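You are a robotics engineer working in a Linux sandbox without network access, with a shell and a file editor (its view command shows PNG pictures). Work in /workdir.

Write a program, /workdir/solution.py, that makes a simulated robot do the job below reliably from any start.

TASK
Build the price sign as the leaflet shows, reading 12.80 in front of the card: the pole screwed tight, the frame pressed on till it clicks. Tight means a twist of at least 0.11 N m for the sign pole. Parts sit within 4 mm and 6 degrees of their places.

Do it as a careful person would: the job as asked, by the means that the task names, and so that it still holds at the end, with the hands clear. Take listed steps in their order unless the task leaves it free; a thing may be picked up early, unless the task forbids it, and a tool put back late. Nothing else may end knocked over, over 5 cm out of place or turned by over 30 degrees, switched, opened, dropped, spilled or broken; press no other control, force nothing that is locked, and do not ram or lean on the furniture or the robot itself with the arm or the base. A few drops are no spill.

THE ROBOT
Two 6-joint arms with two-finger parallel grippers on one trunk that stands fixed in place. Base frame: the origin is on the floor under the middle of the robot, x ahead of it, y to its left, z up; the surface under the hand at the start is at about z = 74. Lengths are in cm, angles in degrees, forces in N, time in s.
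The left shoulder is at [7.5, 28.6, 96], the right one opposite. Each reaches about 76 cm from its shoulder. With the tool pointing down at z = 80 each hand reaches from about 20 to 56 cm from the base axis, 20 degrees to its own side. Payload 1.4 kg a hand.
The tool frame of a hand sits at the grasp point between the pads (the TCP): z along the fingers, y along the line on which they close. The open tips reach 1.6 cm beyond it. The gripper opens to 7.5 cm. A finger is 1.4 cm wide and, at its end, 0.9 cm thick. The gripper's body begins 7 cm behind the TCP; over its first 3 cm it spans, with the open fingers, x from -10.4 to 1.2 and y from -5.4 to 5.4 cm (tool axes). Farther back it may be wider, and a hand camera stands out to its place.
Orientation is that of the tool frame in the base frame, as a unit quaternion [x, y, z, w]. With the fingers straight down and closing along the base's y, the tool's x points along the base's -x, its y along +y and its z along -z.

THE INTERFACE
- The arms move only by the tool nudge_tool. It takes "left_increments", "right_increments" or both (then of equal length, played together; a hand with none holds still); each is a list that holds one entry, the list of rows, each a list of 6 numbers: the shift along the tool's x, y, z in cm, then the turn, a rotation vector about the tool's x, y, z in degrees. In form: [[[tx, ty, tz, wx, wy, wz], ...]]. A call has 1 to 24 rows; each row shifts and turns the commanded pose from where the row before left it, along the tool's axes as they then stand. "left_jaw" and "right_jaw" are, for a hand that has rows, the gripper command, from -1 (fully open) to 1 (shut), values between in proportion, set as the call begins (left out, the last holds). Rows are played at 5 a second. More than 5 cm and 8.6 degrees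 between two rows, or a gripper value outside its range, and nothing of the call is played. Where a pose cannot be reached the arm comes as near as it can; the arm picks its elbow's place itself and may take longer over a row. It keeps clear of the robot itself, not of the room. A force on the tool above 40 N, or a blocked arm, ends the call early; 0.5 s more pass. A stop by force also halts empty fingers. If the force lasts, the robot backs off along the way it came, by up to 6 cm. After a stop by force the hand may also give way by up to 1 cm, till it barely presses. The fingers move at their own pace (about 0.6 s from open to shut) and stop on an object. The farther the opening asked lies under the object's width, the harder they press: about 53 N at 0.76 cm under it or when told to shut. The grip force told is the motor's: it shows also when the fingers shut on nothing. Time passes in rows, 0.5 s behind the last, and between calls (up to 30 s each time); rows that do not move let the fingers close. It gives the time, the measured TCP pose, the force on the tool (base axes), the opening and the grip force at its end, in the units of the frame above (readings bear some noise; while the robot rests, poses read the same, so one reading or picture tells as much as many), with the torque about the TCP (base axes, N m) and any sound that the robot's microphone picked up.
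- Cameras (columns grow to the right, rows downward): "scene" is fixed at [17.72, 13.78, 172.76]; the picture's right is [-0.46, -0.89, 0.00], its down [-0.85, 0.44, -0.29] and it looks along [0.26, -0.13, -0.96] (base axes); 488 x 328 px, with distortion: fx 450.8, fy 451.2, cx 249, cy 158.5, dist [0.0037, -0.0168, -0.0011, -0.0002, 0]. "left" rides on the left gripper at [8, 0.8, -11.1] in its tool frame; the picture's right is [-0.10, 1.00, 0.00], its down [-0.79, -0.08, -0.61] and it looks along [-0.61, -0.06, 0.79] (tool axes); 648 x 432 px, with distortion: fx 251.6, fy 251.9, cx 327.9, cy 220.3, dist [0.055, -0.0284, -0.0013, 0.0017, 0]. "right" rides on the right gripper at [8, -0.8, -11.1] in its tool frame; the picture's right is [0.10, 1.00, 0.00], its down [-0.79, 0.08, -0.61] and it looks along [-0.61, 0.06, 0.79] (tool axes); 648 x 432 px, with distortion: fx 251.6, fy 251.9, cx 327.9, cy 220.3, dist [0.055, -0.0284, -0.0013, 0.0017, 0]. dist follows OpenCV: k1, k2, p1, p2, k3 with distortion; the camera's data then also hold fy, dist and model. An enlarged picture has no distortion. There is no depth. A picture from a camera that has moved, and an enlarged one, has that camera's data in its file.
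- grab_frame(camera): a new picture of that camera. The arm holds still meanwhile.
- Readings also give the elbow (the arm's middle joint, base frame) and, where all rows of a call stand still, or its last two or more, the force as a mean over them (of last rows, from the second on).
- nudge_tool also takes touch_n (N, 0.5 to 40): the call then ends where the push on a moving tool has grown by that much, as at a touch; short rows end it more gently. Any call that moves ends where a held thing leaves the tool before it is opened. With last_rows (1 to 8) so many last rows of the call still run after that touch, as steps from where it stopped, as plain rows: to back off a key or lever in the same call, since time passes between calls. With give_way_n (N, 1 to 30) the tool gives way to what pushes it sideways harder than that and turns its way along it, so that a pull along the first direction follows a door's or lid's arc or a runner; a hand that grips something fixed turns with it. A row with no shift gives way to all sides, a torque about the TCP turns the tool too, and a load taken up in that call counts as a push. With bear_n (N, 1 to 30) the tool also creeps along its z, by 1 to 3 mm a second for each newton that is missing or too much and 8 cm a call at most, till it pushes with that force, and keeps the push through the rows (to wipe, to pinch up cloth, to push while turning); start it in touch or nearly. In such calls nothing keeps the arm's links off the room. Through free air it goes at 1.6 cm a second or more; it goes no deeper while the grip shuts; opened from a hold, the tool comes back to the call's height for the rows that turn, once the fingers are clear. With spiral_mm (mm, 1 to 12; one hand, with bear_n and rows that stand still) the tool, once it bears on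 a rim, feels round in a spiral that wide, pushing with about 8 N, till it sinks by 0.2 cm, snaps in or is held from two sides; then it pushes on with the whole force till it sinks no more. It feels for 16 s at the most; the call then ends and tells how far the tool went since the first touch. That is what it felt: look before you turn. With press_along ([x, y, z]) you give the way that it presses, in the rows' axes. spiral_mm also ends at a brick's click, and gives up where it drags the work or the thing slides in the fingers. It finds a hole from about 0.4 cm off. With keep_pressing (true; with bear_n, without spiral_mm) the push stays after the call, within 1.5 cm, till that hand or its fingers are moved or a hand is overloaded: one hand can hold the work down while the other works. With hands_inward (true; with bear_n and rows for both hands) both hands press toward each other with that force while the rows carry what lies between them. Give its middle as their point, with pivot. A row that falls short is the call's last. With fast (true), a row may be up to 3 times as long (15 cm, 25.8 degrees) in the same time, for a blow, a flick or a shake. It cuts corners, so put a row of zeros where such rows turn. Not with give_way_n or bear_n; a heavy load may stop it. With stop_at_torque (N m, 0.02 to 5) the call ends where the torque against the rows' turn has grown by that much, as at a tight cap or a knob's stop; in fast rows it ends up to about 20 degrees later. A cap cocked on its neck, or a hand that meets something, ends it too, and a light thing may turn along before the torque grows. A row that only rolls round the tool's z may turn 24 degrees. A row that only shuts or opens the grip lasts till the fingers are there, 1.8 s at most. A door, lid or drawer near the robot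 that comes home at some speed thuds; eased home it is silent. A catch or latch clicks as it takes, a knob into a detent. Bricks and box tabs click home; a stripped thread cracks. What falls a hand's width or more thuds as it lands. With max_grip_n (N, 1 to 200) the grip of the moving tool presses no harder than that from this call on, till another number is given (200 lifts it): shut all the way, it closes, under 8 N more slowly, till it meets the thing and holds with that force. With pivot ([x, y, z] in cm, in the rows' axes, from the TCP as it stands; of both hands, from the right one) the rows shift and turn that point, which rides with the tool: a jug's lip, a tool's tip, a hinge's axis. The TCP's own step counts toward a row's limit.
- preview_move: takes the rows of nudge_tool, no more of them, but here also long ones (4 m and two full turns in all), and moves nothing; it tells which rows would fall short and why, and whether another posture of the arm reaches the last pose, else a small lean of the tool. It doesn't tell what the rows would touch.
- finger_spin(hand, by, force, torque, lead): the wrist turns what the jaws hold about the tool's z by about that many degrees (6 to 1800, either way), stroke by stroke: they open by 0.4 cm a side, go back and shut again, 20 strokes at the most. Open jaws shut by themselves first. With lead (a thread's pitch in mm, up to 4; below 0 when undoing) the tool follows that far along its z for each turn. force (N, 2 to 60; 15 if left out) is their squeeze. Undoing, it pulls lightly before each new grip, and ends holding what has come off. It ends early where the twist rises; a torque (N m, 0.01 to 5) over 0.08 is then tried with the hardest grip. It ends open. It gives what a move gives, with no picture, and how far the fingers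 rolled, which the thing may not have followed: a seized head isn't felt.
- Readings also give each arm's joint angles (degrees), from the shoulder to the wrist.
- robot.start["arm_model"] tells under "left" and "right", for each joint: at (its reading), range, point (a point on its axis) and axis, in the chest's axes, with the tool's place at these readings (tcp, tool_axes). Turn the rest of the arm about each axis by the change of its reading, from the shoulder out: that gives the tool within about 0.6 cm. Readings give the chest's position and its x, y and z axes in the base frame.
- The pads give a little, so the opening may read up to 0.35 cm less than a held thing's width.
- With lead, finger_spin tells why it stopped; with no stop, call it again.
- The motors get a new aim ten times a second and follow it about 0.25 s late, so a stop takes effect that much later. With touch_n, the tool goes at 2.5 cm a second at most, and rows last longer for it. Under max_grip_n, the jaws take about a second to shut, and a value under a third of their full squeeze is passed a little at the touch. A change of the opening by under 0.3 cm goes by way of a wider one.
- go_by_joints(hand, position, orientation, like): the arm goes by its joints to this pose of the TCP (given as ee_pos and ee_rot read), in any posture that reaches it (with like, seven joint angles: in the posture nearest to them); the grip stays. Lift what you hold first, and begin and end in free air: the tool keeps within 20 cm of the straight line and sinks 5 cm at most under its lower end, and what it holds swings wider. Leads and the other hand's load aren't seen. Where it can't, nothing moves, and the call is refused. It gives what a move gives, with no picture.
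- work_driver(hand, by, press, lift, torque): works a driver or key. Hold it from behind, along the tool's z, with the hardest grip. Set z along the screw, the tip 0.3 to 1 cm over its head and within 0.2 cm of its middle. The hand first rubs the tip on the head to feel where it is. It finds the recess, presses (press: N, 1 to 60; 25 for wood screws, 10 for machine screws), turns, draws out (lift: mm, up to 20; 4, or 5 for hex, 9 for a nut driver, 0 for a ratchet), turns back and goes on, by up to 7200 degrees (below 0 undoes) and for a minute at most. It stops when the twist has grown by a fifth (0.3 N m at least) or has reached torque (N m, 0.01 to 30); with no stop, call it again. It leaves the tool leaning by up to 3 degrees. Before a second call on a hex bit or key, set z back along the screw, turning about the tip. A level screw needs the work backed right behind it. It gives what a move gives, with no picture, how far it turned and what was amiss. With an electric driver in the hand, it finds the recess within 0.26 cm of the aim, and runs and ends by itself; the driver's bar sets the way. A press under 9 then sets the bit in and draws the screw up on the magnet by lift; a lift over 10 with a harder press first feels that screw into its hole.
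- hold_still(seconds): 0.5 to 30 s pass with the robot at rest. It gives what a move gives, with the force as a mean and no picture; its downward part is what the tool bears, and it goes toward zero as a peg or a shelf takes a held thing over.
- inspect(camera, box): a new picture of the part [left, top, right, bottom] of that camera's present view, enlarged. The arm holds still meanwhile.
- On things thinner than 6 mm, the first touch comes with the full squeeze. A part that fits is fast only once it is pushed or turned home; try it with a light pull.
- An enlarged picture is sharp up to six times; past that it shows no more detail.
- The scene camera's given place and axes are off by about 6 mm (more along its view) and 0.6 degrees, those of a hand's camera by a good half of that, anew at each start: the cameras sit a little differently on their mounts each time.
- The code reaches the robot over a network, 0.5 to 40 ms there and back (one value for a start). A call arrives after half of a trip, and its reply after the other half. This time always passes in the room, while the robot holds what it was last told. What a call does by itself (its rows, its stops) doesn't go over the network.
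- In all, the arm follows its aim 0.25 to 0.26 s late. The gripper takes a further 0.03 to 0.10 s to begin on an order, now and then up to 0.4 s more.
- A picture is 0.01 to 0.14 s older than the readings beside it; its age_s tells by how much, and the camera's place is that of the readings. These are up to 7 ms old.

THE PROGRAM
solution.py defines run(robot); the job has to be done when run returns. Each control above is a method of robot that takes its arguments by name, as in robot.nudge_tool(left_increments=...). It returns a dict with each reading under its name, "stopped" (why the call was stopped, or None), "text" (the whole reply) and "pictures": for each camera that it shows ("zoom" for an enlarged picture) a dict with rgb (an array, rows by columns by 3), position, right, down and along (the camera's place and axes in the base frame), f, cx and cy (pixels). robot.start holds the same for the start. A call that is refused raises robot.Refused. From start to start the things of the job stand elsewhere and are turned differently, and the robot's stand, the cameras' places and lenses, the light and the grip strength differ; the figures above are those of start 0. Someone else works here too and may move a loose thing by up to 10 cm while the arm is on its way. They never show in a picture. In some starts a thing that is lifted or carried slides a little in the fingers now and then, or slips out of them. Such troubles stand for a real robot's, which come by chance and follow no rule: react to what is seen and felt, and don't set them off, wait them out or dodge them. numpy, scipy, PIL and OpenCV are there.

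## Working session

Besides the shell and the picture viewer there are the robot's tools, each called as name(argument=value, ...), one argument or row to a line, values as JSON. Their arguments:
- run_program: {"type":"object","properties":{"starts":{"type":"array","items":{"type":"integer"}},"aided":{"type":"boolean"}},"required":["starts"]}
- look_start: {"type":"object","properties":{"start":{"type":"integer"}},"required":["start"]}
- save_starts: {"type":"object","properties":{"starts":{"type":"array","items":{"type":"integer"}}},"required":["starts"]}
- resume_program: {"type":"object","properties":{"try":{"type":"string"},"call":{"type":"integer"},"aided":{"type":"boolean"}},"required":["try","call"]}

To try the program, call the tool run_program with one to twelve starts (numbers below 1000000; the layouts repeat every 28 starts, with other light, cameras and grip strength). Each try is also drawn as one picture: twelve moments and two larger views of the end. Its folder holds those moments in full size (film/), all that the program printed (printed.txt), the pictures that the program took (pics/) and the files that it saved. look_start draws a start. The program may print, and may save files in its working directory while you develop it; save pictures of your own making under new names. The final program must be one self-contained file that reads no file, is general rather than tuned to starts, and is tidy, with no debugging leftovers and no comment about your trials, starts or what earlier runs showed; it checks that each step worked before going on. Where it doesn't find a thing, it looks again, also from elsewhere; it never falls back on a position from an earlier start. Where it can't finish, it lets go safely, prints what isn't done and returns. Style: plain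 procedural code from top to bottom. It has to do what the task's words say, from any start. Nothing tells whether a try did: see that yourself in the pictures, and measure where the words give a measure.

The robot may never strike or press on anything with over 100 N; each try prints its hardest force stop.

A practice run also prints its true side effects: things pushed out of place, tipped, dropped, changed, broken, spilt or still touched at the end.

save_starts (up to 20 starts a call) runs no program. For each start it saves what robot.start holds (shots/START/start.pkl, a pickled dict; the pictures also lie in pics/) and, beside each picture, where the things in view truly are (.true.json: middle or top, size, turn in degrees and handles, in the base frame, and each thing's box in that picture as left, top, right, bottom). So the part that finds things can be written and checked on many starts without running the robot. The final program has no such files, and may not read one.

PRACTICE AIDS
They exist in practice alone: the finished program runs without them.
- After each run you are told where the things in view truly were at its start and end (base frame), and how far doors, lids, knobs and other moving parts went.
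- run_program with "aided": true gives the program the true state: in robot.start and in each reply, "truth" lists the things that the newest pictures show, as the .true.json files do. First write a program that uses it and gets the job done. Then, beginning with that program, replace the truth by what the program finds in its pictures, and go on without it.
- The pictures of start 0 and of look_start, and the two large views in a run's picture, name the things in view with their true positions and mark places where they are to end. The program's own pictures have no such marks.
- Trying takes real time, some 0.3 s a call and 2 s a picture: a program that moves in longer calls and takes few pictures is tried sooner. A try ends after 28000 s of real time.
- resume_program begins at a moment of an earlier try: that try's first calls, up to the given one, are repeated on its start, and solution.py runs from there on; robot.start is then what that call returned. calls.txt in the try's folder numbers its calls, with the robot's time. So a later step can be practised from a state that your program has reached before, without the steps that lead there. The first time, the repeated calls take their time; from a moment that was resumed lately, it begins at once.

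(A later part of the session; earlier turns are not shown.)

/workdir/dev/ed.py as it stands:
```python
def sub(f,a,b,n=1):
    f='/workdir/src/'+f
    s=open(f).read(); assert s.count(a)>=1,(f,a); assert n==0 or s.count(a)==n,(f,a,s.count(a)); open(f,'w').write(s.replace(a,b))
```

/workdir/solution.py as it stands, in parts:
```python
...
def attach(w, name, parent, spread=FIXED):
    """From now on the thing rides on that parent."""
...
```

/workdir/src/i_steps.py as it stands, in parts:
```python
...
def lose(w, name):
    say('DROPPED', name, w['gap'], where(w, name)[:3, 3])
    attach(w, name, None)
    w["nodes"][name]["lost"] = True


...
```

run_program(
  starts=[41,125,53,109,137],
)

```text
start 41: the program ran to its end; ended at 881 s after 706 calls; force stops 0; side effects: none; picture: runs/046_start41/film.png
truly, at the start (base frame, cm): number one tile middle [43.3, -15.0, 77.6], turned -98.0 degrees; number two tile middle [35.9, -16.6, 77.6], turned -98.0 degrees; number eight tile middle [38.0, -1.1, 77.6], turned -98.0 degrees; number zero tile middle [44.8, -4.7, 77.6], turned -98.0 degrees; rice wine card middle [54.2, -2.1, 80.5], turned -97.0 degrees; sign pole middle [40.2, 28.2, 80.4], turned -76.0 degrees; number frame middle [58.0, 34.2, 75.5], turned -83.0 degrees; number five tile middle [36.6, -11.4, 77.6], turned -98.0 degrees; number three tile middle [37.3, -6.3, 77.6], turned -98.0 degrees; number nine tile middle [44.1, -9.8, 77.6], turned -98.0 degrees; tile holder middle [40.5, -9.3, 75.0], turned -98.0 degrees; card holder middle [54.3, -2.1, 75.2], turned -97.0 degrees; display hook middle [34.4, -40.1, 78.7], turned -90.0 degrees; sign foot middle [43.1, 10.5, 75.6], turned -90.0 degrees; folded t-shirt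 middle [29.0, 72.0, 77.1], turned -89.0 degrees; folded t-shirt middle [30.0, 72.4, 75.0], turned -91.0 degrees
truly, at the end (base frame, cm): number one tile middle [40.6, 20.6, 91.1], turned -90.0 degrees; number two tile middle [40.6, 16.7, 91.1], turned -90.0 degrees; number eight tile middle [40.6, 11.5, 91.1], turned -90.0 degrees; number zero tile middle [40.6, 7.5, 91.1], turned -91.0 degrees; rice wine card middle [42.2, 14.0, 94.0], turned -90.0 degrees; sign pole middle [41.3, 14.1, 81.3], turned -3.0 degrees; number frame middle [41.3, 14.1, 88.1], turned -90.0 degrees; number five tile middle [36.4, -11.5, 77.6], turned -97.0 degrees; number three tile middle [37.1, -6.3, 77.6], turned -97.0 degrees; number nine tile middle [43.9, -9.8, 77.6], turned -97.0 degrees; tile holder middle [40.4, -9.4, 75.0], turned -97.0 degrees; display hook middle [34.4, -40.1, 78.7], turned -90.0 degrees; peg board middle [45.0, 29.4, 75.2], turned -76.0 degrees; folded t-shirt middle [29.0, 72.0, 77.1], turned -89.0 degrees; display hook middle [34.4, -45.5, 78.7], turned -90.0 degrees; folded t-shirt middle [30.0, 72.4, 75.0], turned -91.0 degrees
The sign is built.

start 125: the program ran to its end; ended at 893 s after 674 calls; force stops 0; side effects: none; picture: runs/046_start125/film.png
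truly, at the start (base frame, cm): number one tile middle [43.3, -15.0, 77.6], turned -98.0 degrees; number two tile middle [35.9, -16.6, 77.6], turned -98.0 degrees; number eight tile middle [38.0, -1.1, 77.6], turned -98.0 degrees; number zero tile middle [44.8, -4.7, 77.6], turned -98.0 degrees; rice wine card middle [54.2, -2.1, 80.5], turned -97.0 degrees; sign pole middle [40.2, 28.2, 80.4], turned -76.0 degrees; number frame middle [58.0, 34.2, 75.5], turned -83.0 degrees; number five tile middle [36.6, -11.4, 77.6], turned -98.0 degrees; number three tile middle [37.3, -6.3, 77.6], turned -98.0 degrees; number nine tile middle [44.1, -9.8, 77.6], turned -98.0 degrees; tile holder middle [40.5, -9.3, 75.0], turned -98.0 degrees; folded t-shirt middle [29.0, 72.0, 77.1], turned -89.0 degrees; folded t-shirt middle [30.0, 72.4, 75.0], turned -91.0 degrees; sign foot middle [43.1, 10.5, 75.6], turned -90.0 degrees; card holder middle [54.3, -2.1, 75.2], turned -97.0 degrees; display hook middle [34.4, -40.1, 78.7], turned -90.0 degrees
truly, at the end (base frame, cm): number one tile middle [40.7, 20.3, 91.1], turned -90.0 degrees; number two tile middle [40.7, 16.4, 91.1], turned -90.0 degrees; number eight tile middle [40.9, 11.1, 91.1], turned -90.0 degrees; number zero tile middle [40.9, 7.2, 91.1], turned -90.0 degrees; rice wine card middle [42.0, 13.8, 94.0], turned -89.0 degrees; sign pole middle [41.5, 13.8, 81.3], turned -3.0 degrees; number frame middle [41.5, 13.8, 88.1], turned -89.0 degrees; number five tile middle [36.5, -11.4, 77.6], turned -98.0 degrees; number three tile middle [37.2, -6.3, 77.6], turned -97.0 degrees; number nine tile middle [44.0, -9.8, 77.6], turned -98.0 degrees; tile holder middle [40.4, -9.3, 75.0], turned -98.0 degrees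; display hook middle [34.4, -40.1, 78.7], turned -90.0 degrees; peg board middle [45.1, 28.7, 75.2], turned -75.0 degrees; display hook middle [34.4, -45.5, 78.7], turned -90.0 degrees; folded t-shirt middle [29.0, 72.0, 77.1], turned -89.0 degrees; folded t-shirt middle [30.0, 72.4, 75.0], turned -91.0 degrees
The sign is built.

start 53: the program ran to its end; ended at 735 s after 559 calls; force stops 0; side effects: none; picture: runs/046_start53/film.png
truly, at the start (base frame, cm): number one tile middle [33.6, -25.7, 77.6], turned -86.0 degrees; number two tile middle [26.6, -28.9, 77.6], turned -86.0 degrees; number eight tile middle [25.4, -13.3, 77.6], turned -86.0 degrees; number zero tile middle [32.8, -15.4, 77.6], turned -86.0 degrees; rice wine card middle [48.3, -20.5, 80.5], turned -88.0 degrees; sign pole middle [29.8, 24.1, 80.4], turned -96.0 degrees; number frame middle [49.3, 21.7, 75.5], turned -101.0 degrees; number nine tile middle [33.2, -20.6, 77.6], turned -86.0 degrees; number five tile middle [26.2, -23.7, 77.6], turned -86.0 degrees; number three tile middle [25.8, -18.5, 77.6], turned -86.0 degrees; tile holder middle [29.6, -20.8, 75.0], turned -86.0 degrees; sign foot middle [38.1, 0.5, 75.6], turned -90.0 degrees; peg board middle [34.8, 23.6, 75.2], turned -96.0 degrees; card holder middle [48.4, -20.5, 75.2], turned -88.0 degrees; display hook middle [29.4, -50.1, 78.7], turned -90.0 degrees; display hook middle [29.4, -55.5, 78.7], turned -90.0 degrees
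truly, at the end (base frame, cm): number one tile middle [37.3, 7.1, 91.1], turned -90.0 degrees; number two tile middle [37.3, 3.2, 91.1], turned -90.0 degrees; number eight tile middle [37.3, -2.1, 91.1], turned -90.0 degrees; number zero tile middle [37.4, -6.0, 91.1], turned -90.0 degrees; rice wine card middle [39.3, 0.5, 94.0], turned -90.0 degrees; sign pole middle [38.0, 0.6, 81.3], turned -89.0 degrees; number frame middle [38.0, 0.6, 88.1], turned -90.0 degrees; number five tile middle [26.2, -23.7, 77.6], turned -86.0 degrees; number nine tile middle [33.2, -20.5, 77.6], turned -86.0 degrees; peg board middle [34.7, 23.6, 75.2], turned -96.0 degrees; number three tile middle [25.8, -18.5, 77.6], turned -86.0 degrees; tile holder middle [29.6, -20.8, 75.0], turned -86.0 degrees; display hook middle [29.4, -50.1, 78.7], turned -90.0 degrees; display hook middle [29.4, -55.5, 78.7], turned -90.0 degrees; card holder middle [48.4, -20.5, 75.2], turned -87.0 degrees; hook holder middle [31.4, -55.5, 76.8], turned -90.0 degrees
The sign is built.

start 109: the program ran to its end; ended at 734 s after 574 calls; force stops 0; side effects: none; picture: runs/046_start109/film.png
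truly, at the start (base frame, cm): number one tile middle [33.6, -25.7, 77.6], turned -86.0 degrees; number two tile middle [26.6, -28.9, 77.6], turned -86.0 degrees; number eight tile middle [25.4, -13.3, 77.6], turned -86.0 degrees; number zero tile middle [32.8, -15.4, 77.6], turned -86.0 degrees; rice wine card middle [48.3, -20.5, 80.5], turned -88.0 degrees; sign pole middle [29.8, 24.1, 80.4], turned -96.0 degrees; number frame middle [49.3, 21.7, 75.5], turned -101.0 degrees; number nine tile middle [33.2, -20.6, 77.6], turned -86.0 degrees; number five tile middle [26.2, -23.7, 77.6], turned -86.0 degrees; number three tile middle [25.8, -18.5, 77.6], turned -86.0 degrees; tile holder middle [29.6, -20.8, 75.0], turned -86.0 degrees; sign foot middle [38.1, 0.5, 75.6], turned -90.0 degrees; card holder middle [48.4, -20.5, 75.2], turned -88.0 degrees; peg board middle [34.8, 23.6, 75.2], turned -96.0 degrees; display hook middle [29.4, -50.1, 78.7], turned -90.0 degrees; display hook middle [29.4, -55.5, 78.7], turned -90.0 degrees
truly, at the end (base frame, cm): number one tile middle [37.3, 7.2, 91.1], turned -90.0 degrees; number two tile middle [37.3, 3.2, 91.1], turned -91.0 degrees; number eight tile middle [37.3, -2.1, 91.1], turned -91.0 degrees; number zero tile middle [37.3, -5.9, 91.1], turned -90.0 degrees; rice wine card middle [39.1, 0.7, 94.0], turned -90.0 degrees; sign pole middle [38.0, 0.6, 81.3], turned -90.0 degrees; number frame middle [38.0, 0.6, 88.1], turned -90.0 degrees; number five tile middle [26.2, -23.7, 77.6], turned -85.0 degrees; number nine tile middle [33.1, -20.5, 77.6], turned -85.0 degrees; number three tile middle [25.7, -18.5, 77.6], turned -85.0 degrees; peg board middle [34.7, 23.1, 75.2], turned -94.0 degrees; tile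 holder middle [29.5, -20.8, 75.0], turned -85.0 degrees; display hook middle [29.4, -50.1, 78.7], turned -90.0 degrees; display hook middle [29.4, -55.5, 78.7], turned -90.0 degrees; card holder middle [48.4, -20.5, 75.2], turned -87.0 degrees; hook holder middle [31.4, -55.5, 76.8], turned -90.0 degrees
The sign is built.

start 137: the program ran to its end; ended at 813 s after 617 calls; force stops 0; side effects: none; picture: runs/046_start137/film.png
truly, at the start (base frame, cm): number one tile middle [33.6, -25.7, 77.6], turned -86.0 degrees; number two tile middle [26.6, -28.9, 77.6], turned -86.0 degrees; number eight tile middle [25.4, -13.3, 77.6], turned -86.0 degrees; number zero tile middle [32.8, -15.4, 77.6], turned -86.0 degrees; rice wine card middle [48.3, -20.5, 80.5], turned -88.0 degrees; sign pole middle [29.8, 24.1, 80.4], turned -96.0 degrees; number frame middle [49.3, 21.7, 75.5], turned -101.0 degrees; number nine tile middle [33.2, -20.6, 77.6], turned -86.0 degrees; number five tile middle [26.2, -23.7, 77.6], turned -86.0 degrees; number three tile middle [25.8, -18.5, 77.6], turned -86.0 degrees; tile holder middle [29.6, -20.8, 75.0], turned -86.0 degrees; card holder middle [48.4, -20.5, 75.2], turned -88.0 degrees; sign foot middle [38.1, 0.5, 75.6], turned -90.0 degrees; peg board middle [34.8, 23.6, 75.2], turned -96.0 degrees; display hook middle [29.4, -50.1, 78.7], turned -90.0 degrees; display hook middle [29.4, -55.5, 78.7], turned -90.0 degrees
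truly, at the end (base frame, cm): number one tile middle [37.4, 7.0, 91.1], turned -90.0 degrees; number two tile middle [37.4, 3.2, 91.1], turned -90.0 degrees; number eight tile middle [37.4, -2.1, 91.1], turned -91.0 degrees; number zero tile middle [37.4, -6.0, 91.1], turned -91.0 degrees; rice wine card middle [39.1, 0.6, 94.0], turned -90.0 degrees; sign pole middle [38.1, 0.5, 81.3], turned -91.0 degrees; number frame middle [38.1, 0.5, 88.1], turned -90.0 degrees; number five tile middle [26.4, -23.7, 77.6], turned -85.0 degrees; number nine tile middle [33.3, -20.5, 77.6], turned -85.0 degrees; number three tile middle [25.9, -18.5, 77.6], turned -85.0 degrees; peg board middle [34.7, 22.9, 75.2], turned -93.0 degrees; tile holder middle [29.7, -20.8, 75.0], turned -85.0 degrees; display hook middle [29.4, -50.1, 78.7], turned -90.0 degrees; display hook middle [29.4, -55.5, 78.7], turned -90.0 degrees; card holder middle [48.5, -20.5, 75.2], turned -88.0 degrees; hook holder middle [31.4, -55.5, 76.8], turned -90.0 degrees
The sign is built.
```

```bash
cd /workdir && python3 dev/ev.py 046; grep -c "out of reach" runs/046_*/log.txt; for f in runs/046_*; do echo "$f"; grep -E "pick frame|LAID|gap frame" $f/log.txt | sed -E 's/^\[([0-9]+) [0-9]+\]/\1/; s/ +/ /g; s/ frame//' | tr '\n' ';' | cut -c1-600; echo; done
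```

```text
109 | tw 0.44; @183 screwpole x2; @219 refit board 0.82 -0.1 -0.5 0.0 -0.0 -0.0 1.9; @219 pressframe:FAIL; @274 refit frame 0.89 0.0 0.0 -1.1 0.0 -0.2 -0.0
125 | spot -2 4; tw 0.35; @202 FIND AGAIN frame frame; @215 pressframe:FAIL; @248 refit board 0.8 0.0 -0.6 0.0 -0.0 0.0 1.4; @248 pressframe:FAIL; @271 nudge_tool {} | STOP stopped in row 8 (left hand): the held thing left; @273 DROPPED frame {'left': 0.0, 'right': 7.52} [44.08 26.59 79.24]; @273 pressframe:FAIL; @273 FIND AGAIN frame frame; @668 s4 x2
137 | @74 grip pole 0.59 0.1 -0.1 0.0 0.6 0.7 -0.0; tw 0.40; @192 refit board 0.78 -0.1 -0.6 0.0 -0.0 0.0 2.8; @192 pressframe:FAIL; @421 s1 x2; @451 grip tile 0 0.58 0.1 0.0 0.0 0.2 1.0 0.2; @502 grip tile 4 0.47 -0.0 0.0 -0.0 -0.3 0.3 -0.1; @611 s4 x2
41 | spot -2 4; tw 0.29; @231 pressframe:FAIL; @486 s1 x3; @700 s4 x2
53 | tw 0.50; @173 FIND AGAIN frame frame; @186 pressframe:FAIL; @213 pressframe:FAIL; @475 grip tile 4 0.59 0.1 0.0 -0.0 -0.2 1.5 0.1
runs/046_start109/log.txt:0
runs/046_start125/log.txt:0
runs/046_start137/log.txt:0
runs/046_start41/log.txt:0
runs/046_start53/log.txt:0
runs/046_start109
183 pick [-4.5 -0.9 3.5] [ 0. 1. -0.];206 gap 2.04;214 LAID [ 0.13 0.1 0.24 0.03 -0.57 0.33] [ 0.99 -0.11 -0. ] [ 0.11 0.99 -0. ];219 pick [-0. -1.61 6.27] [ 0. 0.77 -0.64];238 gap 1.16;276 pick [0. 0. 3.9] [ 0. 0. -1.];291 gap 2.91;

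runs/046_start125
192 pick [-4.5 -0.9 3.5] [ 0. 1. -0.];215 pick [-4.5 -0.9 3.5] [ 0. 1. -0.];234 gap 2.06;243 LAID [ 0.26 -0.03 0.46 0.05 -0.86 0.12] [ 0.97 0.23 -0. ] [-0.23 0.97 -0. ];248 pick [-0. -1.71 6.14] [ 0. 0.85 -0.53];270 gap 1.19;287 pick [-0. -1.71 6.14] [ 0. 0.85 -0.53];302 gap 1.18;337 pick [0. 0. 3.9] [ 0. 0. -1.];352 gap 2.91;

runs/046_start137
161 pick [-4.5 -0.9 3.5] [ 0. 1. -0.];179 gap 2.06;187 LAID [ 0.1 -0.03 0.12 -0.06 -0.45 0.26] [ 0.99 -0.1 -0. ] [ 0.1 0.99 -0. ];192 pick [-0. -1.61 6.27] [ 0. 0.77 -0.64];209 gap 1.2;250 pick [0. 0. 3.9] [ 0. 0. -1.];267 gap 2.92;

runs/046_start41
195 pick [-4.5 -0.9 3.5] [ 0. 1. -0.];217 gap 2.03;226 LAID [ 0.3 -0.09 0.45 0.02 -0.63 -0.05] [ 0.97 0.23 -0. ] [-0.23 0.97 -0. ];231 pick [-0. -1.71 6.14] [ 0. 0.85 -0.53];248 gap 1.2;286 pick [0. 0. 3.9] [ 0. 0. -1.];301 gap 2.95;

runs/046_start53
164 pick [-4.5 -0.9 3.5] [ 0. 1. -0.];186 pick [-4.5 -0.9 3.5] [ 0.26 0.97 -0. ];200 gap 2.07;208 LAID [ 0.07 -0. 0.24 0.16 -0.46 0.3 ] [ 0.99 -0.11 -0. ] [ 0.11 0.99 -0. ];213 pick [-0. -1.61 6.27] [ 0. 0.77 -0.64];232 gap 1.21;275 pick [0. 0. 3.9] [ 0. 0. -1.];288 gap 2.93;
```

```bash
cd /workdir && python3 - <<'EOF'
import sys; sys.path.insert(0,'dev')
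from ed import sub
sub('i_steps.py','''    attach(w, name, None)
    w["nodes"][name]["lost"] = True
''','''    print(f"Lost hold or sight of the {name.split()[0]}.")
    attach(w, name, None)
    w["nodes"][name]["lost"] = True
''')
EOF
python3 dev/final.py | grep -v "{'hand'}\|{'part'}"; cp solution.py final_c.py; md5sum solution.py; python3 -c "import solution"; grep -n "print(" solution.py
```

```text
unused globals []
1777 lines 80115 bytes
8d9cb495a1dabfc15df750940b723335  solution.py
1237:    print(f"Lost hold or sight of the {name.split()[0]}.")
1759:        print("Interrupted:", trouble)
1776:    print("Not done: " + ", ".join(step[0] for step in steps) if steps else "The sign is built.")
```

run_program(
  starts=[149,150,151,152,153,154,155,156,157,158,159,160],
)

```text
start 149: the program ran to its end; ended at 725 s after 572 calls; force stops 0; side effects: none; picture: runs/047_start149/film.png
truly, at the start (base frame, cm): number one tile middle [38.5, -17.9, 77.6], turned -96.0 degrees; number two tile middle [31.1, -19.6, 77.6], turned -96.0 degrees; number eight tile middle [32.8, -4.1, 77.6], turned -96.0 degrees; number zero tile middle [39.7, -7.5, 77.6], turned -96.0 degrees; rice wine card middle [47.1, -8.2, 80.5], turned -93.0 degrees; sign pole middle [36.4, 31.8, 80.4], turned -104.0 degrees; number frame middle [45.6, 29.5, 78.2], turned -104.0 degrees; display hook middle [29.4, -45.5, 78.7], turned -90.0 degrees; display hook middle [29.4, -40.1, 78.7], turned -90.0 degrees; display hook middle [29.4, -50.9, 78.7], turned -90.0 degrees; sign foot middle [38.1, 10.5, 75.6], turned -90.0 degrees; hook holder middle [31.4, -45.5, 76.8], turned -90.0 degrees; peg board middle [41.2, 30.6, 75.2], turned -104.0 degrees; chalk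 box middle [27.6, -63.5, 79.3], turned -95.0 degrees; leaflet middle [63.4, 16.5, 87.3], turned -92.0 degrees; number three tile middle [32.2, -9.3, 77.6], turned -96.0 degrees
truly, at the end (base frame, cm): number one tile middle [37.2, 18.6, 91.1], turned -90.0 degrees; number two tile middle [37.2, 14.7, 91.1], turned -90.0 degrees; number eight tile middle [37.2, 9.5, 91.1], turned -90.0 degrees; number zero tile middle [37.2, 5.6, 91.1], turned -90.0 degrees; rice wine card middle [38.8, 12.1, 94.0], turned -90.0 degrees; sign pole middle [37.9, 12.2, 81.3], turned -40.0 degrees; number frame middle [37.9, 12.2, 88.1], turned -90.0 degrees; number five tile middle [31.6, -14.5, 77.6], turned -96.0 degrees; number nine tile middle [39.0, -12.7, 77.6], turned -96.0 degrees; number three tile middle [32.1, -9.3, 77.6], turned -96.0 degrees; tile holder middle [35.4, -12.3, 75.0], turned -96.0 degrees; display hook middle [29.4, -40.1, 78.7], turned -90.0 degrees; peg board middle [41.2, 30.6, 75.2], turned -104.0 degrees; card holder middle [47.0, -8.2, 75.2], turned -93.0 degrees; display hook middle [29.4, -45.5, 78.7], turned -90.0 degrees; hook holder middle [31.4, -45.5, 76.8], turned -90.0 degrees
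The sign is built.

start 150: the program ran to its end; ended at 715 s after 580 calls; force stops 0; side effects: none; picture: runs/047_start150/film.png
truly, at the start (base frame, cm): number one tile middle [37.2, -27.8, 77.6], turned -83.0 degrees; number two tile middle [30.3, -31.2, 77.6], turned -83.0 degrees; number eight tile middle [28.5, -15.7, 77.6], turned -83.0 degrees; number zero tile middle [36.0, -17.4, 77.6], turned -83.0 degrees; rice wine card middle [43.6, -25.6, 80.5], turned -89.0 degrees; sign pole middle [33.2, 21.1, 80.4], turned -112.0 degrees; number frame middle [42.0, 17.5, 78.2], turned -112.0 degrees; number five tile middle [29.7, -26.0, 77.6], turned -83.0 degrees; number three tile middle [29.1, -20.9, 77.6], turned -83.0 degrees; number nine tile middle [36.6, -22.6, 77.6], turned -83.0 degrees; tile holder middle [33.0, -23.0, 75.0], turned -83.0 degrees; sign foot middle [33.1, 0.5, 75.6], turned -90.0 degrees; card holder middle [43.6, -25.6, 75.2], turned -89.0 degrees; display hook middle [24.4, -50.1, 78.7], turned -90.0 degrees; peg board middle [37.9, 19.2, 75.2], turned -112.0 degrees; display hook middle [24.4, -55.5, 78.7], turned -90.0 degrees
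truly, at the end (base frame, cm): number one tile middle [32.3, 7.0, 91.1], turned -90.0 degrees; number two tile middle [32.3, 3.1, 91.1], turned -89.0 degrees; number eight tile middle [32.4, -2.1, 91.1], turned -89.0 degrees; number zero tile middle [32.4, -6.1, 91.1], turned -90.0 degrees; rice wine card middle [34.0, 0.5, 94.0], turned -90.0 degrees; sign pole middle [33.1, 0.5, 81.3], turned -46.0 degrees; number frame middle [33.1, 0.5, 88.1], turned -89.0 degrees; number five tile middle [29.7, -26.0, 77.6], turned -84.0 degrees; number nine tile middle [36.6, -22.6, 77.6], turned -84.0 degrees; number three tile middle [29.1, -20.8, 77.6], turned -84.0 degrees; tile holder middle [33.0, -23.0, 75.0], turned -84.0 degrees; display hook middle [24.4, -50.1, 78.7], turned -90.0 degrees; card holder middle [43.7, -25.6, 75.2], turned -89.0 degrees; peg board middle [37.8, 19.2, 75.2], turned -112.0 degrees; display hook middle [24.4, -55.5, 78.7], turned -90.0 degrees; hook holder middle [26.4, -55.5, 76.8], turned -90.0 degrees
The sign is built.

start 151: the program ran to its end; ended at 741 s after 555 calls; force stops 0; side effects: none; picture: runs/047_start151/film.png
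truly, at the start (base frame, cm): number one tile middle [38.4, -12.0, 77.6], turned -66.0 degrees; number two tile middle [33.0, -17.4, 77.6], turned -66.0 degrees; number eight tile middle [26.5, -3.1, 77.6], turned -66.0 degrees; number zero tile middle [34.2, -2.5, 77.6], turned -66.0 degrees; rice wine card middle [47.8, -16.4, 80.5], turned -86.0 degrees; sign pole middle [37.6, 26.9, 80.4], turned -85.0 degrees; number frame middle [50.3, 28.7, 78.2], turned -96.0 degrees; number five tile middle [30.8, -12.6, 77.6], turned -66.0 degrees; number three tile middle [28.7, -7.9, 77.6], turned -66.0 degrees; number nine tile middle [36.3, -7.3, 77.6], turned -66.0 degrees; tile holder middle [33.0, -8.8, 75.0], turned -66.0 degrees; card holder middle [47.8, -16.4, 75.2], turned -86.0 degrees; sign foot middle [38.1, 10.5, 75.6], turned -90.0 degrees; display hook middle [29.4, -40.1, 78.7], turned -90.0 degrees; folded t-shirt middle [24.0, 72.0, 77.1], turned -89.0 degrees; folded t-shirt middle [25.0, 72.4, 75.0], turned -91.0 degrees
truly, at the end (base frame, cm): number one tile middle [37.2, 18.2, 91.1], turned -89.0 degrees; number two tile middle [37.3, 14.4, 91.1], turned -90.0 degrees; number eight tile middle [37.4, 9.1, 91.1], turned -89.0 degrees; number zero tile middle [37.5, 5.2, 91.1], turned -90.0 degrees; rice wine card middle [39.0, 11.7, 94.0], turned -89.0 degrees; sign pole middle [38.1, 11.7, 81.3], turned -15.0 degrees; number frame middle [38.1, 11.7, 88.1], turned -89.0 degrees; number five tile middle [30.8, -12.6, 77.6], turned -66.0 degrees; number three tile middle [28.7, -7.9, 77.6], turned -66.0 degrees; number nine tile middle [36.3, -7.3, 77.6], turned -66.0 degrees; tile holder middle [33.0, -8.8, 75.0], turned -66.0 degrees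; display hook middle [29.4, -40.1, 78.7], turned -90.0 degrees; card holder middle [47.9, -16.4, 75.2], turned -87.0 degrees; peg board middle [42.6, 27.4, 75.2], turned -85.0 degrees; display hook middle [29.4, -45.5, 78.7], turned -90.0 degrees; hook holder middle [31.4, -45.5, 76.8], turned -90.0 degrees
The sign is built.

start 152: the program ran to its end; ended at 795 s after 609 calls; force stops 0; side effects: none; picture: runs/047_start152/film.png
truly, at the start (base frame, cm): number one tile middle [33.1, -28.2, 77.6], turned -88.0 degrees; number two tile middle [25.9, -31.0, 77.6], turned -88.0 degrees; number eight tile middle [25.5, -15.5, 77.6], turned -88.0 degrees; number zero tile middle [32.8, -17.9, 77.6], turned -88.0 degrees; rice wine card middle [47.2, -21.4, 80.5], turned -106.0 degrees; sign pole middle [40.3, 24.0, 80.4], turned -123.0 degrees; number frame middle [53.3, 14.5, 77.0], turned 80.0 degrees; number nine tile middle [32.9, -23.1, 77.6], turned -88.0 degrees; number three tile middle [25.6, -20.6, 77.6], turned -88.0 degrees; number five tile middle [25.8, -25.8, 77.6], turned -88.0 degrees; tile holder middle [29.3, -23.1, 75.0], turned -88.0 degrees; card holder middle [47.3, -21.5, 75.2], turned -106.0 degrees; folded t-shirt middle [24.0, 62.0, 77.1], turned -89.0 degrees; folded t-shirt middle [25.0, 62.4, 75.0], turned -91.0 degrees; sign foot middle [38.1, 0.5, 75.6], turned -90.0 degrees; display hook middle [29.4, -50.1, 78.7], turned -90.0 degrees
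truly, at the end (base frame, cm): number one tile middle [33.1, 10.7, 91.1], turned -89.0 degrees; number two tile middle [33.2, 6.8, 91.1], turned -90.0 degrees; number eight tile middle [33.3, 1.7, 91.1], turned -89.0 degrees; number zero tile middle [33.3, -2.3, 91.1], turned -89.0 degrees; rice wine card middle [34.8, 4.2, 94.0], turned -89.0 degrees; sign pole middle [33.9, 4.3, 81.3], turned -59.0 degrees; number frame middle [33.9, 4.3, 88.1], turned -89.0 degrees; number nine tile middle [32.9, -23.0, 77.6], turned -87.0 degrees; number five tile middle [25.8, -25.9, 77.6], turned -87.0 degrees; number three tile middle [25.6, -20.7, 77.6], turned -87.0 degrees; tile holder middle [29.3, -23.1, 75.0], turned -87.0 degrees; card holder middle [47.3, -21.5, 75.2], turned -106.0 degrees; display hook middle [29.4, -50.1, 78.7], turned -90.0 degrees; peg board middle [44.5, 21.3, 75.2], turned -123.0 degrees; display hook middle [29.4, -55.5, 78.7], turned -90.0 degrees; folded t-shirt middle [24.0, 62.0, 77.1], turned -89.0 degrees
The sign is built.

start 153: the program ran to its end; ended at 841 s after 626 calls; force stops 0; side effects: none; picture: runs/047_start153/film.png
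truly, at the start (base frame, cm): number one tile middle [43.3, -15.0, 77.6], turned -98.0 degrees; number two tile middle [35.9, -16.6, 77.6], turned -98.0 degrees; number eight tile middle [38.0, -1.1, 77.6], turned -98.0 degrees; number zero tile middle [44.8, -4.7, 77.6], turned -98.0 degrees; rice wine card middle [54.2, -2.1, 80.5], turned -97.0 degrees; sign pole middle [40.2, 28.2, 80.4], turned -76.0 degrees; number frame middle [58.0, 34.2, 75.5], turned -83.0 degrees; display hook middle [34.4, -45.5, 78.7], turned -90.0 degrees; display hook middle [34.4, -40.1, 78.7], turned -90.0 degrees; display hook middle [34.4, -50.9, 78.7], turned -90.0 degrees; sign foot middle [43.1, 10.5, 75.6], turned -90.0 degrees; hook holder middle [36.4, -45.5, 76.8], turned -90.0 degrees; peg board middle [45.0, 29.4, 75.2], turned -76.0 degrees; chalk box middle [32.6, -63.5, 79.3], turned -95.0 degrees; number three tile middle [37.3, -6.3, 77.6], turned -98.0 degrees; number nine tile middle [44.1, -9.8, 77.6], turned -98.0 degrees
truly, at the end (base frame, cm): number one tile middle [40.5, 20.4, 91.1], turned -89.0 degrees; number two tile middle [40.5, 16.5, 91.1], turned -89.0 degrees; number eight tile middle [40.6, 11.2, 91.1], turned -89.0 degrees; number zero tile middle [40.7, 7.3, 91.1], turned -89.0 degrees; rice wine card middle [42.1, 13.8, 94.0], turned -89.0 degrees; sign pole middle [41.3, 13.9, 81.3], turned -1.0 degrees; number frame middle [41.3, 13.9, 88.1], turned -89.0 degrees; number five tile middle [36.5, -11.5, 77.6], turned -97.0 degrees; number three tile middle [37.2, -6.3, 77.6], turned -97.0 degrees; number nine tile middle [44.0, -9.8, 77.6], turned -97.0 degrees; tile holder middle [40.4, -9.4, 75.0], turned -97.0 degrees; display hook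 middle [34.4, -40.1, 78.7], turned -90.0 degrees; peg board middle [45.2, 28.7, 75.2], turned -74.0 degrees; display hook middle [34.4, -45.5, 78.7], turned -90.0 degrees; folded t-shirt middle [29.0, 72.0, 77.1], turned -89.0 degrees; folded t-shirt middle [30.0, 72.4, 75.0], turned -91.0 degrees
The sign is built.

start 154: the program ran to its end; ended at 614 s after 479 calls; force stops 0; side effects: none; picture: runs/047_start154/film.png
truly, at the start (base frame, cm): number one tile middle [44.1, -19.0, 77.6], turned -100.0 degrees; number two tile middle [36.6, -20.3, 77.6], turned -100.0 degrees; number eight tile middle [39.3, -4.9, 77.6], turned -100.0 degrees; number zero tile middle [45.9, -8.7, 77.6], turned -100.0 degrees; rice wine card middle [52.9, -13.9, 80.5], turned -89.0 degrees; sign pole middle [35.7, 34.8, 80.4], turned -98.0 degrees; number frame middle [51.2, 31.0, 77.0], turned 57.0 degrees; display hook middle [34.4, -45.5, 78.7], turned -90.0 degrees; display hook middle [34.4, -50.9, 78.7], turned -90.0 degrees; display hook middle [34.4, -40.1, 78.7], turned -90.0 degrees; hook holder middle [36.4, -45.5, 76.8], turned -90.0 degrees; sign foot middle [43.1, 10.5, 75.6], turned -90.0 degrees; chalk box middle [32.6, -63.5, 79.3], turned -95.0 degrees; number three tile middle [38.4, -10.1, 77.6], turned -100.0 degrees; peg board middle [40.6, 34.1, 75.2], turned -98.0 degrees; paper clip box middle [33.6, -72.5, 78.4], turned -87.0 degrees
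truly, at the end (base frame, cm): number one tile middle [42.4, 17.0, 91.1], turned -90.0 degrees; number two tile middle [42.4, 13.1, 91.1], turned -90.0 degrees; number eight tile middle [42.4, 7.9, 91.1], turned -90.0 degrees; number zero tile middle [42.4, 3.9, 91.1], turned -90.0 degrees; rice wine card middle [44.4, 10.5, 94.0], turned -90.0 degrees; sign pole middle [43.1, 10.5, 81.3], turned -40.0 degrees; number frame middle [43.1, 10.5, 88.1], turned -90.0 degrees; number five tile middle [37.5, -15.2, 77.6], turned -100.0 degrees; number three tile middle [38.4, -10.1, 77.6], turned -100.0 degrees; number nine tile middle [45.0, -13.9, 77.6], turned -100.0 degrees; peg board middle [40.6, 34.1, 75.2], turned -98.0 degrees; display hook middle [34.4, -40.1, 78.7], turned -90.0 degrees; tile holder middle [41.5, -13.3, 75.0], turned -100.0 degrees; display hook middle [34.4, -45.5, 78.7], turned -90.0 degrees; card holder middle [52.9, -13.9, 75.2], turned -89.0 degrees; hook holder middle [36.4, -45.5, 76.8], turned -90.0 degrees
The sign is built.

start 155: the program ran to its end; ended at 724 s after 553 calls; force stops 0; side effects: none; picture: runs/047_start155/film.png
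truly, at the start (base frame, cm): number one tile middle [52.1, -15.0, 77.6], turned -83.0 degrees; number two tile middle [45.3, -18.5, 77.6], turned -83.0 degrees; number eight tile middle [43.3, -3.0, 77.6], turned -83.0 degrees; number zero tile middle [50.8, -4.7, 77.6], turned -83.0 degrees; rice wine card middle [61.6, -10.0, 80.5], turned -108.0 degrees; sign pole middle [44.8, 28.7, 80.4], turned -92.0 degrees; number frame middle [54.3, 28.4, 78.2], turned -92.0 degrees; display hook middle [44.4, -45.5, 78.7], turned -90.0 degrees; display hook middle [44.4, -50.9, 78.7], turned -90.0 degrees; display hook middle [44.4, -40.1, 78.7], turned -90.0 degrees; hook holder middle [46.4, -45.5, 76.8], turned -90.0 degrees; chalk box middle [42.6, -63.5, 79.3], turned -95.0 degrees; folded t-shirt middle [39.0, 72.0, 77.1], turned -89.0 degrees; folded t-shirt middle [40.0, 72.4, 75.0], turned -91.0 degrees; peg board middle [49.8, 28.6, 75.2], turned -92.0 degrees; paper clip box middle [43.6, -72.5, 78.4], turned -87.0 degrees
truly, at the end (base frame, cm): number one tile middle [40.7, 19.0, 91.1], turned -90.0 degrees; number two tile middle [40.7, 15.1, 91.1], turned -89.0 degrees; number eight tile middle [40.8, 9.9, 91.1], turned -90.0 degrees; number zero tile middle [40.8, 6.0, 91.1], turned -91.0 degrees; rice wine card middle [42.3, 12.5, 94.0], turned -90.0 degrees; sign pole middle [41.5, 12.5, 81.3], turned -22.0 degrees; number frame middle [41.5, 12.5, 88.1], turned -90.0 degrees; number five tile middle [44.6, -13.0, 77.6], turned -83.0 degrees; number three tile middle [43.9, -8.0, 77.6], turned -83.0 degrees; tile holder middle [47.8, -10.1, 75.0], turned -83.0 degrees; number nine tile middle [51.4, -9.6, 77.6], turned -83.0 degrees; display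 hook middle [44.4, -40.1, 78.7], turned -90.0 degrees; peg board middle [49.8, 28.6, 75.2], turned -92.0 degrees; folded t-shirt middle [39.0, 72.0, 77.1], turned -89.0 degrees; display hook middle [44.4, -45.5, 78.7], turned -90.0 degrees; folded t-shirt middle [40.0, 72.4, 75.0], turned -91.0 degrees
The sign is built.

start 156: the program ran to its end; ended at 783 s after 598 calls; force stops 0; side effects: none; picture: runs/047_start156/film.png
truly, at the start (base frame, cm): number one tile middle [37.7, -12.5, 77.6], turned -113.0 degrees; number two tile middle [30.1, -12.1, 77.6], turned -113.0 degrees; number eight tile middle [36.1, 2.3, 77.6], turned -113.0 degrees; number zero tile middle [41.7, -2.9, 77.6], turned -113.0 degrees; rice wine card middle [55.0, -1.2, 80.5], turned -90.0 degrees; sign pole middle [39.9, 35.8, 80.4], turned -71.0 degrees; number frame middle [48.9, 38.9, 78.2], turned -71.0 degrees; display hook middle [34.4, -40.5, 78.7], turned -90.0 degrees; display hook middle [34.4, -45.9, 78.7], turned -90.0 degrees; display hook middle [34.4, -35.1, 78.7], turned -90.0 degrees; hook holder middle [36.4, -40.5, 76.8], turned -90.0 degrees; folded t-shirt middle [29.0, 77.0, 77.1], turned -89.0 degrees; chalk box middle [32.6, -58.5, 79.3], turned -95.0 degrees; folded t-shirt middle [30.0, 77.4, 75.0], turned -91.0 degrees; peg board middle [44.6, 37.5, 75.2], turned -71.0 degrees; paper clip box middle [33.6, -67.5, 78.4], turned -87.0 degrees
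truly, at the end (base frame, cm): number one tile middle [32.3, 25.9, 91.1], turned -90.0 degrees; number two tile middle [32.4, 22.0, 91.1], turned -90.0 degrees; number eight tile middle [32.4, 16.8, 91.1], turned -90.0 degrees; number zero tile middle [32.4, 12.8, 91.1], turned -90.0 degrees; rice wine card middle [34.0, 19.5, 94.0], turned -90.0 degrees; sign pole middle [33.1, 19.5, 81.3], turned -8.0 degrees; number frame middle [33.1, 19.5, 88.1], turned -90.0 degrees; number five tile middle [32.0, -7.3, 77.6], turned -113.0 degrees; number nine tile middle [39.7, -7.7, 77.6], turned -113.0 degrees; number three tile middle [34.0, -2.5, 77.6], turned -113.0 degrees; tile holder middle [36.3, -6.3, 75.0], turned -113.0 degrees; display hook middle [34.4, -35.1, 78.7], turned -90.0 degrees; peg board middle [44.6, 37.5, 75.2], turned -71.0 degrees; folded t-shirt middle [29.0, 77.0, 77.1], turned -89.0 degrees; display hook middle [34.4, -40.5, 78.7], turned -90.0 degrees; folded t-shirt middle [30.0, 77.4, 75.0], turned -91.0 degrees
The sign is built.

start 157: the program ran to its end; ended at 713 s after 564 calls; force stops 0; side effects: none; picture: runs/047_start157/film.png
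truly, at the start (base frame, cm): number one tile middle [32.1, -28.6, 77.6], turned -100.0 degrees; number two tile middle [24.6, -29.9, 77.6], turned -100.0 degrees; number eight tile middle [27.4, -14.5, 77.6], turned -100.0 degrees; number zero tile middle [34.0, -18.4, 77.6], turned -100.0 degrees; rice wine card middle [43.3, -26.2, 80.5], turned -82.0 degrees; sign pole middle [23.7, 19.9, 80.4], turned -76.0 degrees; number frame middle [34.5, 23.7, 78.2], turned 151.0 degrees; number nine tile middle [33.1, -23.5, 77.6], turned -100.0 degrees; number five tile middle [25.5, -24.8, 77.6], turned -100.0 degrees; number three tile middle [26.4, -19.6, 77.6], turned -100.0 degrees; tile holder middle [29.5, -22.8, 75.0], turned -100.0 degrees; card holder middle [43.4, -26.2, 75.2], turned -82.0 degrees; sign foot middle [33.1, 0.5, 75.6], turned -90.0 degrees; display hook middle [24.4, -50.1, 78.7], turned -90.0 degrees; peg board middle [28.6, 21.1, 75.2], turned -76.0 degrees; display hook middle [24.4, -55.5, 78.7], turned -90.0 degrees
truly, at the end (base frame, cm): number one tile middle [32.1, 7.1, 91.1], turned -89.0 degrees; number two tile middle [32.2, 3.2, 91.1], turned -89.0 degrees; number eight tile middle [32.3, -2.1, 91.1], turned -89.0 degrees; number zero tile middle [32.4, -6.0, 91.1], turned -89.0 degrees; rice wine card middle [33.6, 0.6, 94.0], turned -89.0 degrees; sign pole middle [33.0, 0.6, 81.3], turned -87.0 degrees; number frame middle [33.0, 0.6, 88.1], turned -89.0 degrees; number nine tile middle [32.9, -23.5, 77.6], turned -100.0 degrees; number five tile middle [25.3, -24.8, 77.6], turned -100.0 degrees; number three tile middle [26.2, -19.7, 77.6], turned -100.0 degrees; tile holder middle [29.3, -22.8, 75.0], turned -100.0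 degrees; peg board middle [28.6, 21.1, 75.2], turned -76.0 degrees; display hook middle [24.4, -50.1, 78.7], turned -90.0 degrees; card holder middle [43.3, -26.2, 75.2], turned -82.0 degrees; display hook middle [24.4, -55.5, 78.7], turned -90.0 degrees; hook holder middle [26.4, -55.5, 76.8], turned -90.0 degrees
The sign is built.

start 158: the program ran to its end; ended at 807 s after 649 calls; force stops 0; side effects: none; picture: runs/047_start158/film.png
truly, at the start (base frame, cm): number one tile middle [48.4, -10.0, 77.6], turned -91.0 degrees; number two tile middle [41.1, -12.4, 77.6], turned -91.0 degrees; number eight tile middle [41.5, 3.2, 77.6], turned -91.0 degrees; number zero tile middle [48.6, 0.4, 77.6], turned -91.0 degrees; rice wine card middle [61.1, -11.7, 80.5], turned -108.0 degrees; sign pole middle [51.2, 36.8, 80.4], turned -119.0 degrees; number frame middle [59.5, 32.2, 78.2], turned -119.0 degrees; display hook middle [44.4, -45.9, 78.7], turned -90.0 degrees; display hook middle [44.4, -40.5, 78.7], turned -90.0 degrees; display hook middle [44.4, -35.1, 78.7], turned -90.0 degrees; chalk box middle [42.6, -58.5, 79.3], turned -95.0 degrees; hook holder middle [46.4, -40.5, 76.8], turned -90.0 degrees; paper clip box middle [43.6, -67.5, 78.4], turned -87.0 degrees; folded t-shirt middle [39.0, 77.0, 77.1], turned -89.0 degrees; folded t-shirt middle [40.0, 77.5, 75.0], turned -91.0 degrees; crayon box middle [44.1, -76.5, 79.7], turned -84.0 degrees
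truly, at the end (base frame, cm): number one tile middle [36.0, 26.5, 91.1], turned -90.0 degrees; number two tile middle [36.0, 22.6, 91.1], turned -91.0 degrees; number eight tile middle [35.9, 17.4, 91.1], turned -91.0 degrees; number zero tile middle [35.8, 13.5, 91.1], turned -91.0 degrees; rice wine card middle [37.4, 20.0, 94.0], turned -90.0 degrees; sign pole middle [36.6, 20.0, 81.3], turned -140.0 degrees; number frame middle [36.6, 20.0, 88.1], turned -91.0 degrees; number five tile middle [41.2, -7.2, 77.6], turned -91.0 degrees; number three tile middle [41.3, -2.0, 77.6], turned -91.0 degrees; number nine tile middle [48.5, -4.8, 77.6], turned -91.0 degrees; tile holder middle [44.9, -4.7, 75.0], turned -91.0 degrees; folded t-shirt middle [39.0, 77.0, 77.1], turned -89.0 degrees; display hook middle [44.4, -35.1, 78.7], turned -90.0 degrees; folded t-shirt middle [40.0, 77.5, 75.0], turned -91.0 degrees; display hook middle [44.4, -40.5, 78.7], turned -90.0 degrees; peg board middle [55.5, 34.4, 75.2], turned -120.0 degrees
The sign is built.

start 159: the program ran to its end; ended at 699 s after 541 calls; force stops 0; side effects: none; picture: runs/047_start159/film.png
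truly, at the start (base frame, cm): number one tile middle [37.1, -22.3, 77.6], turned -78.0 degrees; number two tile middle [30.6, -26.4, 77.6], turned -78.0 degrees; number eight tile middle [27.4, -11.1, 77.6], turned -78.0 degrees; number zero tile middle [35.0, -12.2, 77.6], turned -78.0 degrees; rice wine card middle [50.1, -8.4, 80.5], turned -89.0 degrees; sign pole middle [30.3, 25.4, 80.4], turned -95.0 degrees; number frame middle [45.7, 26.1, 77.0], turned -26.0 degrees; number nine tile middle [36.0, -17.2, 77.6], turned -78.0 degrees; number five tile middle [29.5, -21.3, 77.6], turned -78.0 degrees; number three tile middle [28.4, -16.2, 77.6], turned -78.0 degrees; tile holder middle [32.5, -18.0, 75.0], turned -78.0 degrees; sign foot middle [38.1, 5.5, 75.6], turned -90.0 degrees; peg board middle [35.3, 25.0, 75.2], turned -95.0 degrees; card holder middle [50.2, -8.4, 75.2], turned -89.0 degrees; display hook middle [29.4, -45.1, 78.7], turned -90.0 degrees; display hook middle [29.4, -50.5, 78.7], turned -90.0 degrees
truly, at the end (base frame, cm): number one tile middle [37.5, 12.1, 91.1], turned -92.0 degrees; number two tile middle [37.4, 8.2, 91.1], turned -91.0 degrees; number eight tile middle [37.4, 3.0, 91.1], turned -91.0 degrees; number zero tile middle [37.3, -1.0, 91.1], turned -92.0 degrees; rice wine card middle [39.2, 5.5, 94.0], turned -90.0 degrees; sign pole middle [38.1, 5.5, 81.3], turned -26.0 degrees; number frame middle [38.1, 5.5, 88.1], turned -91.0 degrees; number five tile middle [29.5, -21.3, 77.6], turned -78.0 degrees; number three tile middle [28.4, -16.2, 77.6], turned -78.0 degrees; number nine tile middle [36.0, -17.2, 77.6], turned -78.0 degrees; tile holder middle [32.5, -18.0, 75.0], turned -78.0 degrees; display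 hook middle [29.4, -45.1, 78.7], turned -90.0 degrees; peg board middle [35.3, 25.0, 75.2], turned -95.0 degrees; display hook middle [29.4, -50.5, 78.7], turned -90.0 degrees; hook holder middle [31.4, -50.5, 76.8], turned -90.0 degrees; display hook middle [29.4, -55.9, 78.7], turned -90.0 degrees
The sign is built.

start 160: the program ran to its end; ended at 686 s after 518 calls; force stops 0; side effects: none; picture: runs/047_start160/film.png
truly, at the start (base frame, cm): number one tile middle [47.9, -23.9, 77.6], turned -84.0 degrees; number two tile middle [41.0, -27.2, 77.6], turned -84.0 degrees; number eight tile middle [39.4, -11.7, 77.6], turned -84.0 degrees; number zero tile middle [46.8, -13.5, 77.6], turned -84.0 degrees; rice wine card middle [54.3, -12.7, 80.5], turned -91.0 degrees; sign pole middle [44.0, 27.0, 80.4], turned -122.0 degrees; number frame middle [52.1, 22.0, 78.2], turned -122.0 degrees; number three tile middle [39.9, -16.9, 77.6], turned -84.0 degrees; number five tile middle [40.5, -22.1, 77.6], turned -84.0 degrees; number nine tile middle [47.4, -18.7, 77.6], turned -84.0 degrees; tile holder middle [43.8, -19.1, 75.0], turned -84.0 degrees; sign foot middle [48.1, 5.5, 75.6], turned -90.0 degrees; card holder middle [54.3, -12.7, 75.2], turned -91.0 degrees; peg board middle [48.3, 24.4, 75.2], turned -122.0 degrees; display hook middle [39.4, -45.1, 78.7], turned -90.0 degrees; display hook middle [39.4, -50.5, 78.7], turned -90.0 degrees
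truly, at the end (base frame, cm): number one tile middle [40.4, 11.8, 91.1], turned -90.0 degrees; number two tile middle [40.4, 8.0, 91.1], turned -90.0 degrees; number eight tile middle [40.4, 2.7, 91.1], turned -90.0 degrees; number zero tile middle [40.4, -1.3, 91.1], turned -90.0 degrees; rice wine card middle [42.1, 5.4, 94.0], turned -90.0 degrees; sign pole middle [41.1, 5.3, 81.3], turned -57.0 degrees; number frame middle [41.1, 5.3, 88.1], turned -90.0 degrees; number five tile middle [40.5, -22.1, 77.6], turned -84.0 degrees; number three tile middle [39.9, -16.9, 77.6], turned -84.0 degrees; number nine tile middle [47.3, -18.7, 77.6], turned -84.0 degrees; tile holder middle [43.8, -19.1, 75.0], turned -84.0 degrees; display hook middle [39.4, -45.1, 78.7], turned -90.0 degrees; peg board middle [48.1, 24.5, 75.2], turned -122.0 degrees; display hook middle [39.4, -50.5, 78.7], turned -90.0 degrees; hook holder middle [41.4, -50.5, 76.8], turned -90.0 degrees; card holder middle [54.3, -12.7, 75.2], turned -92.0 degrees
The sign is built.
```

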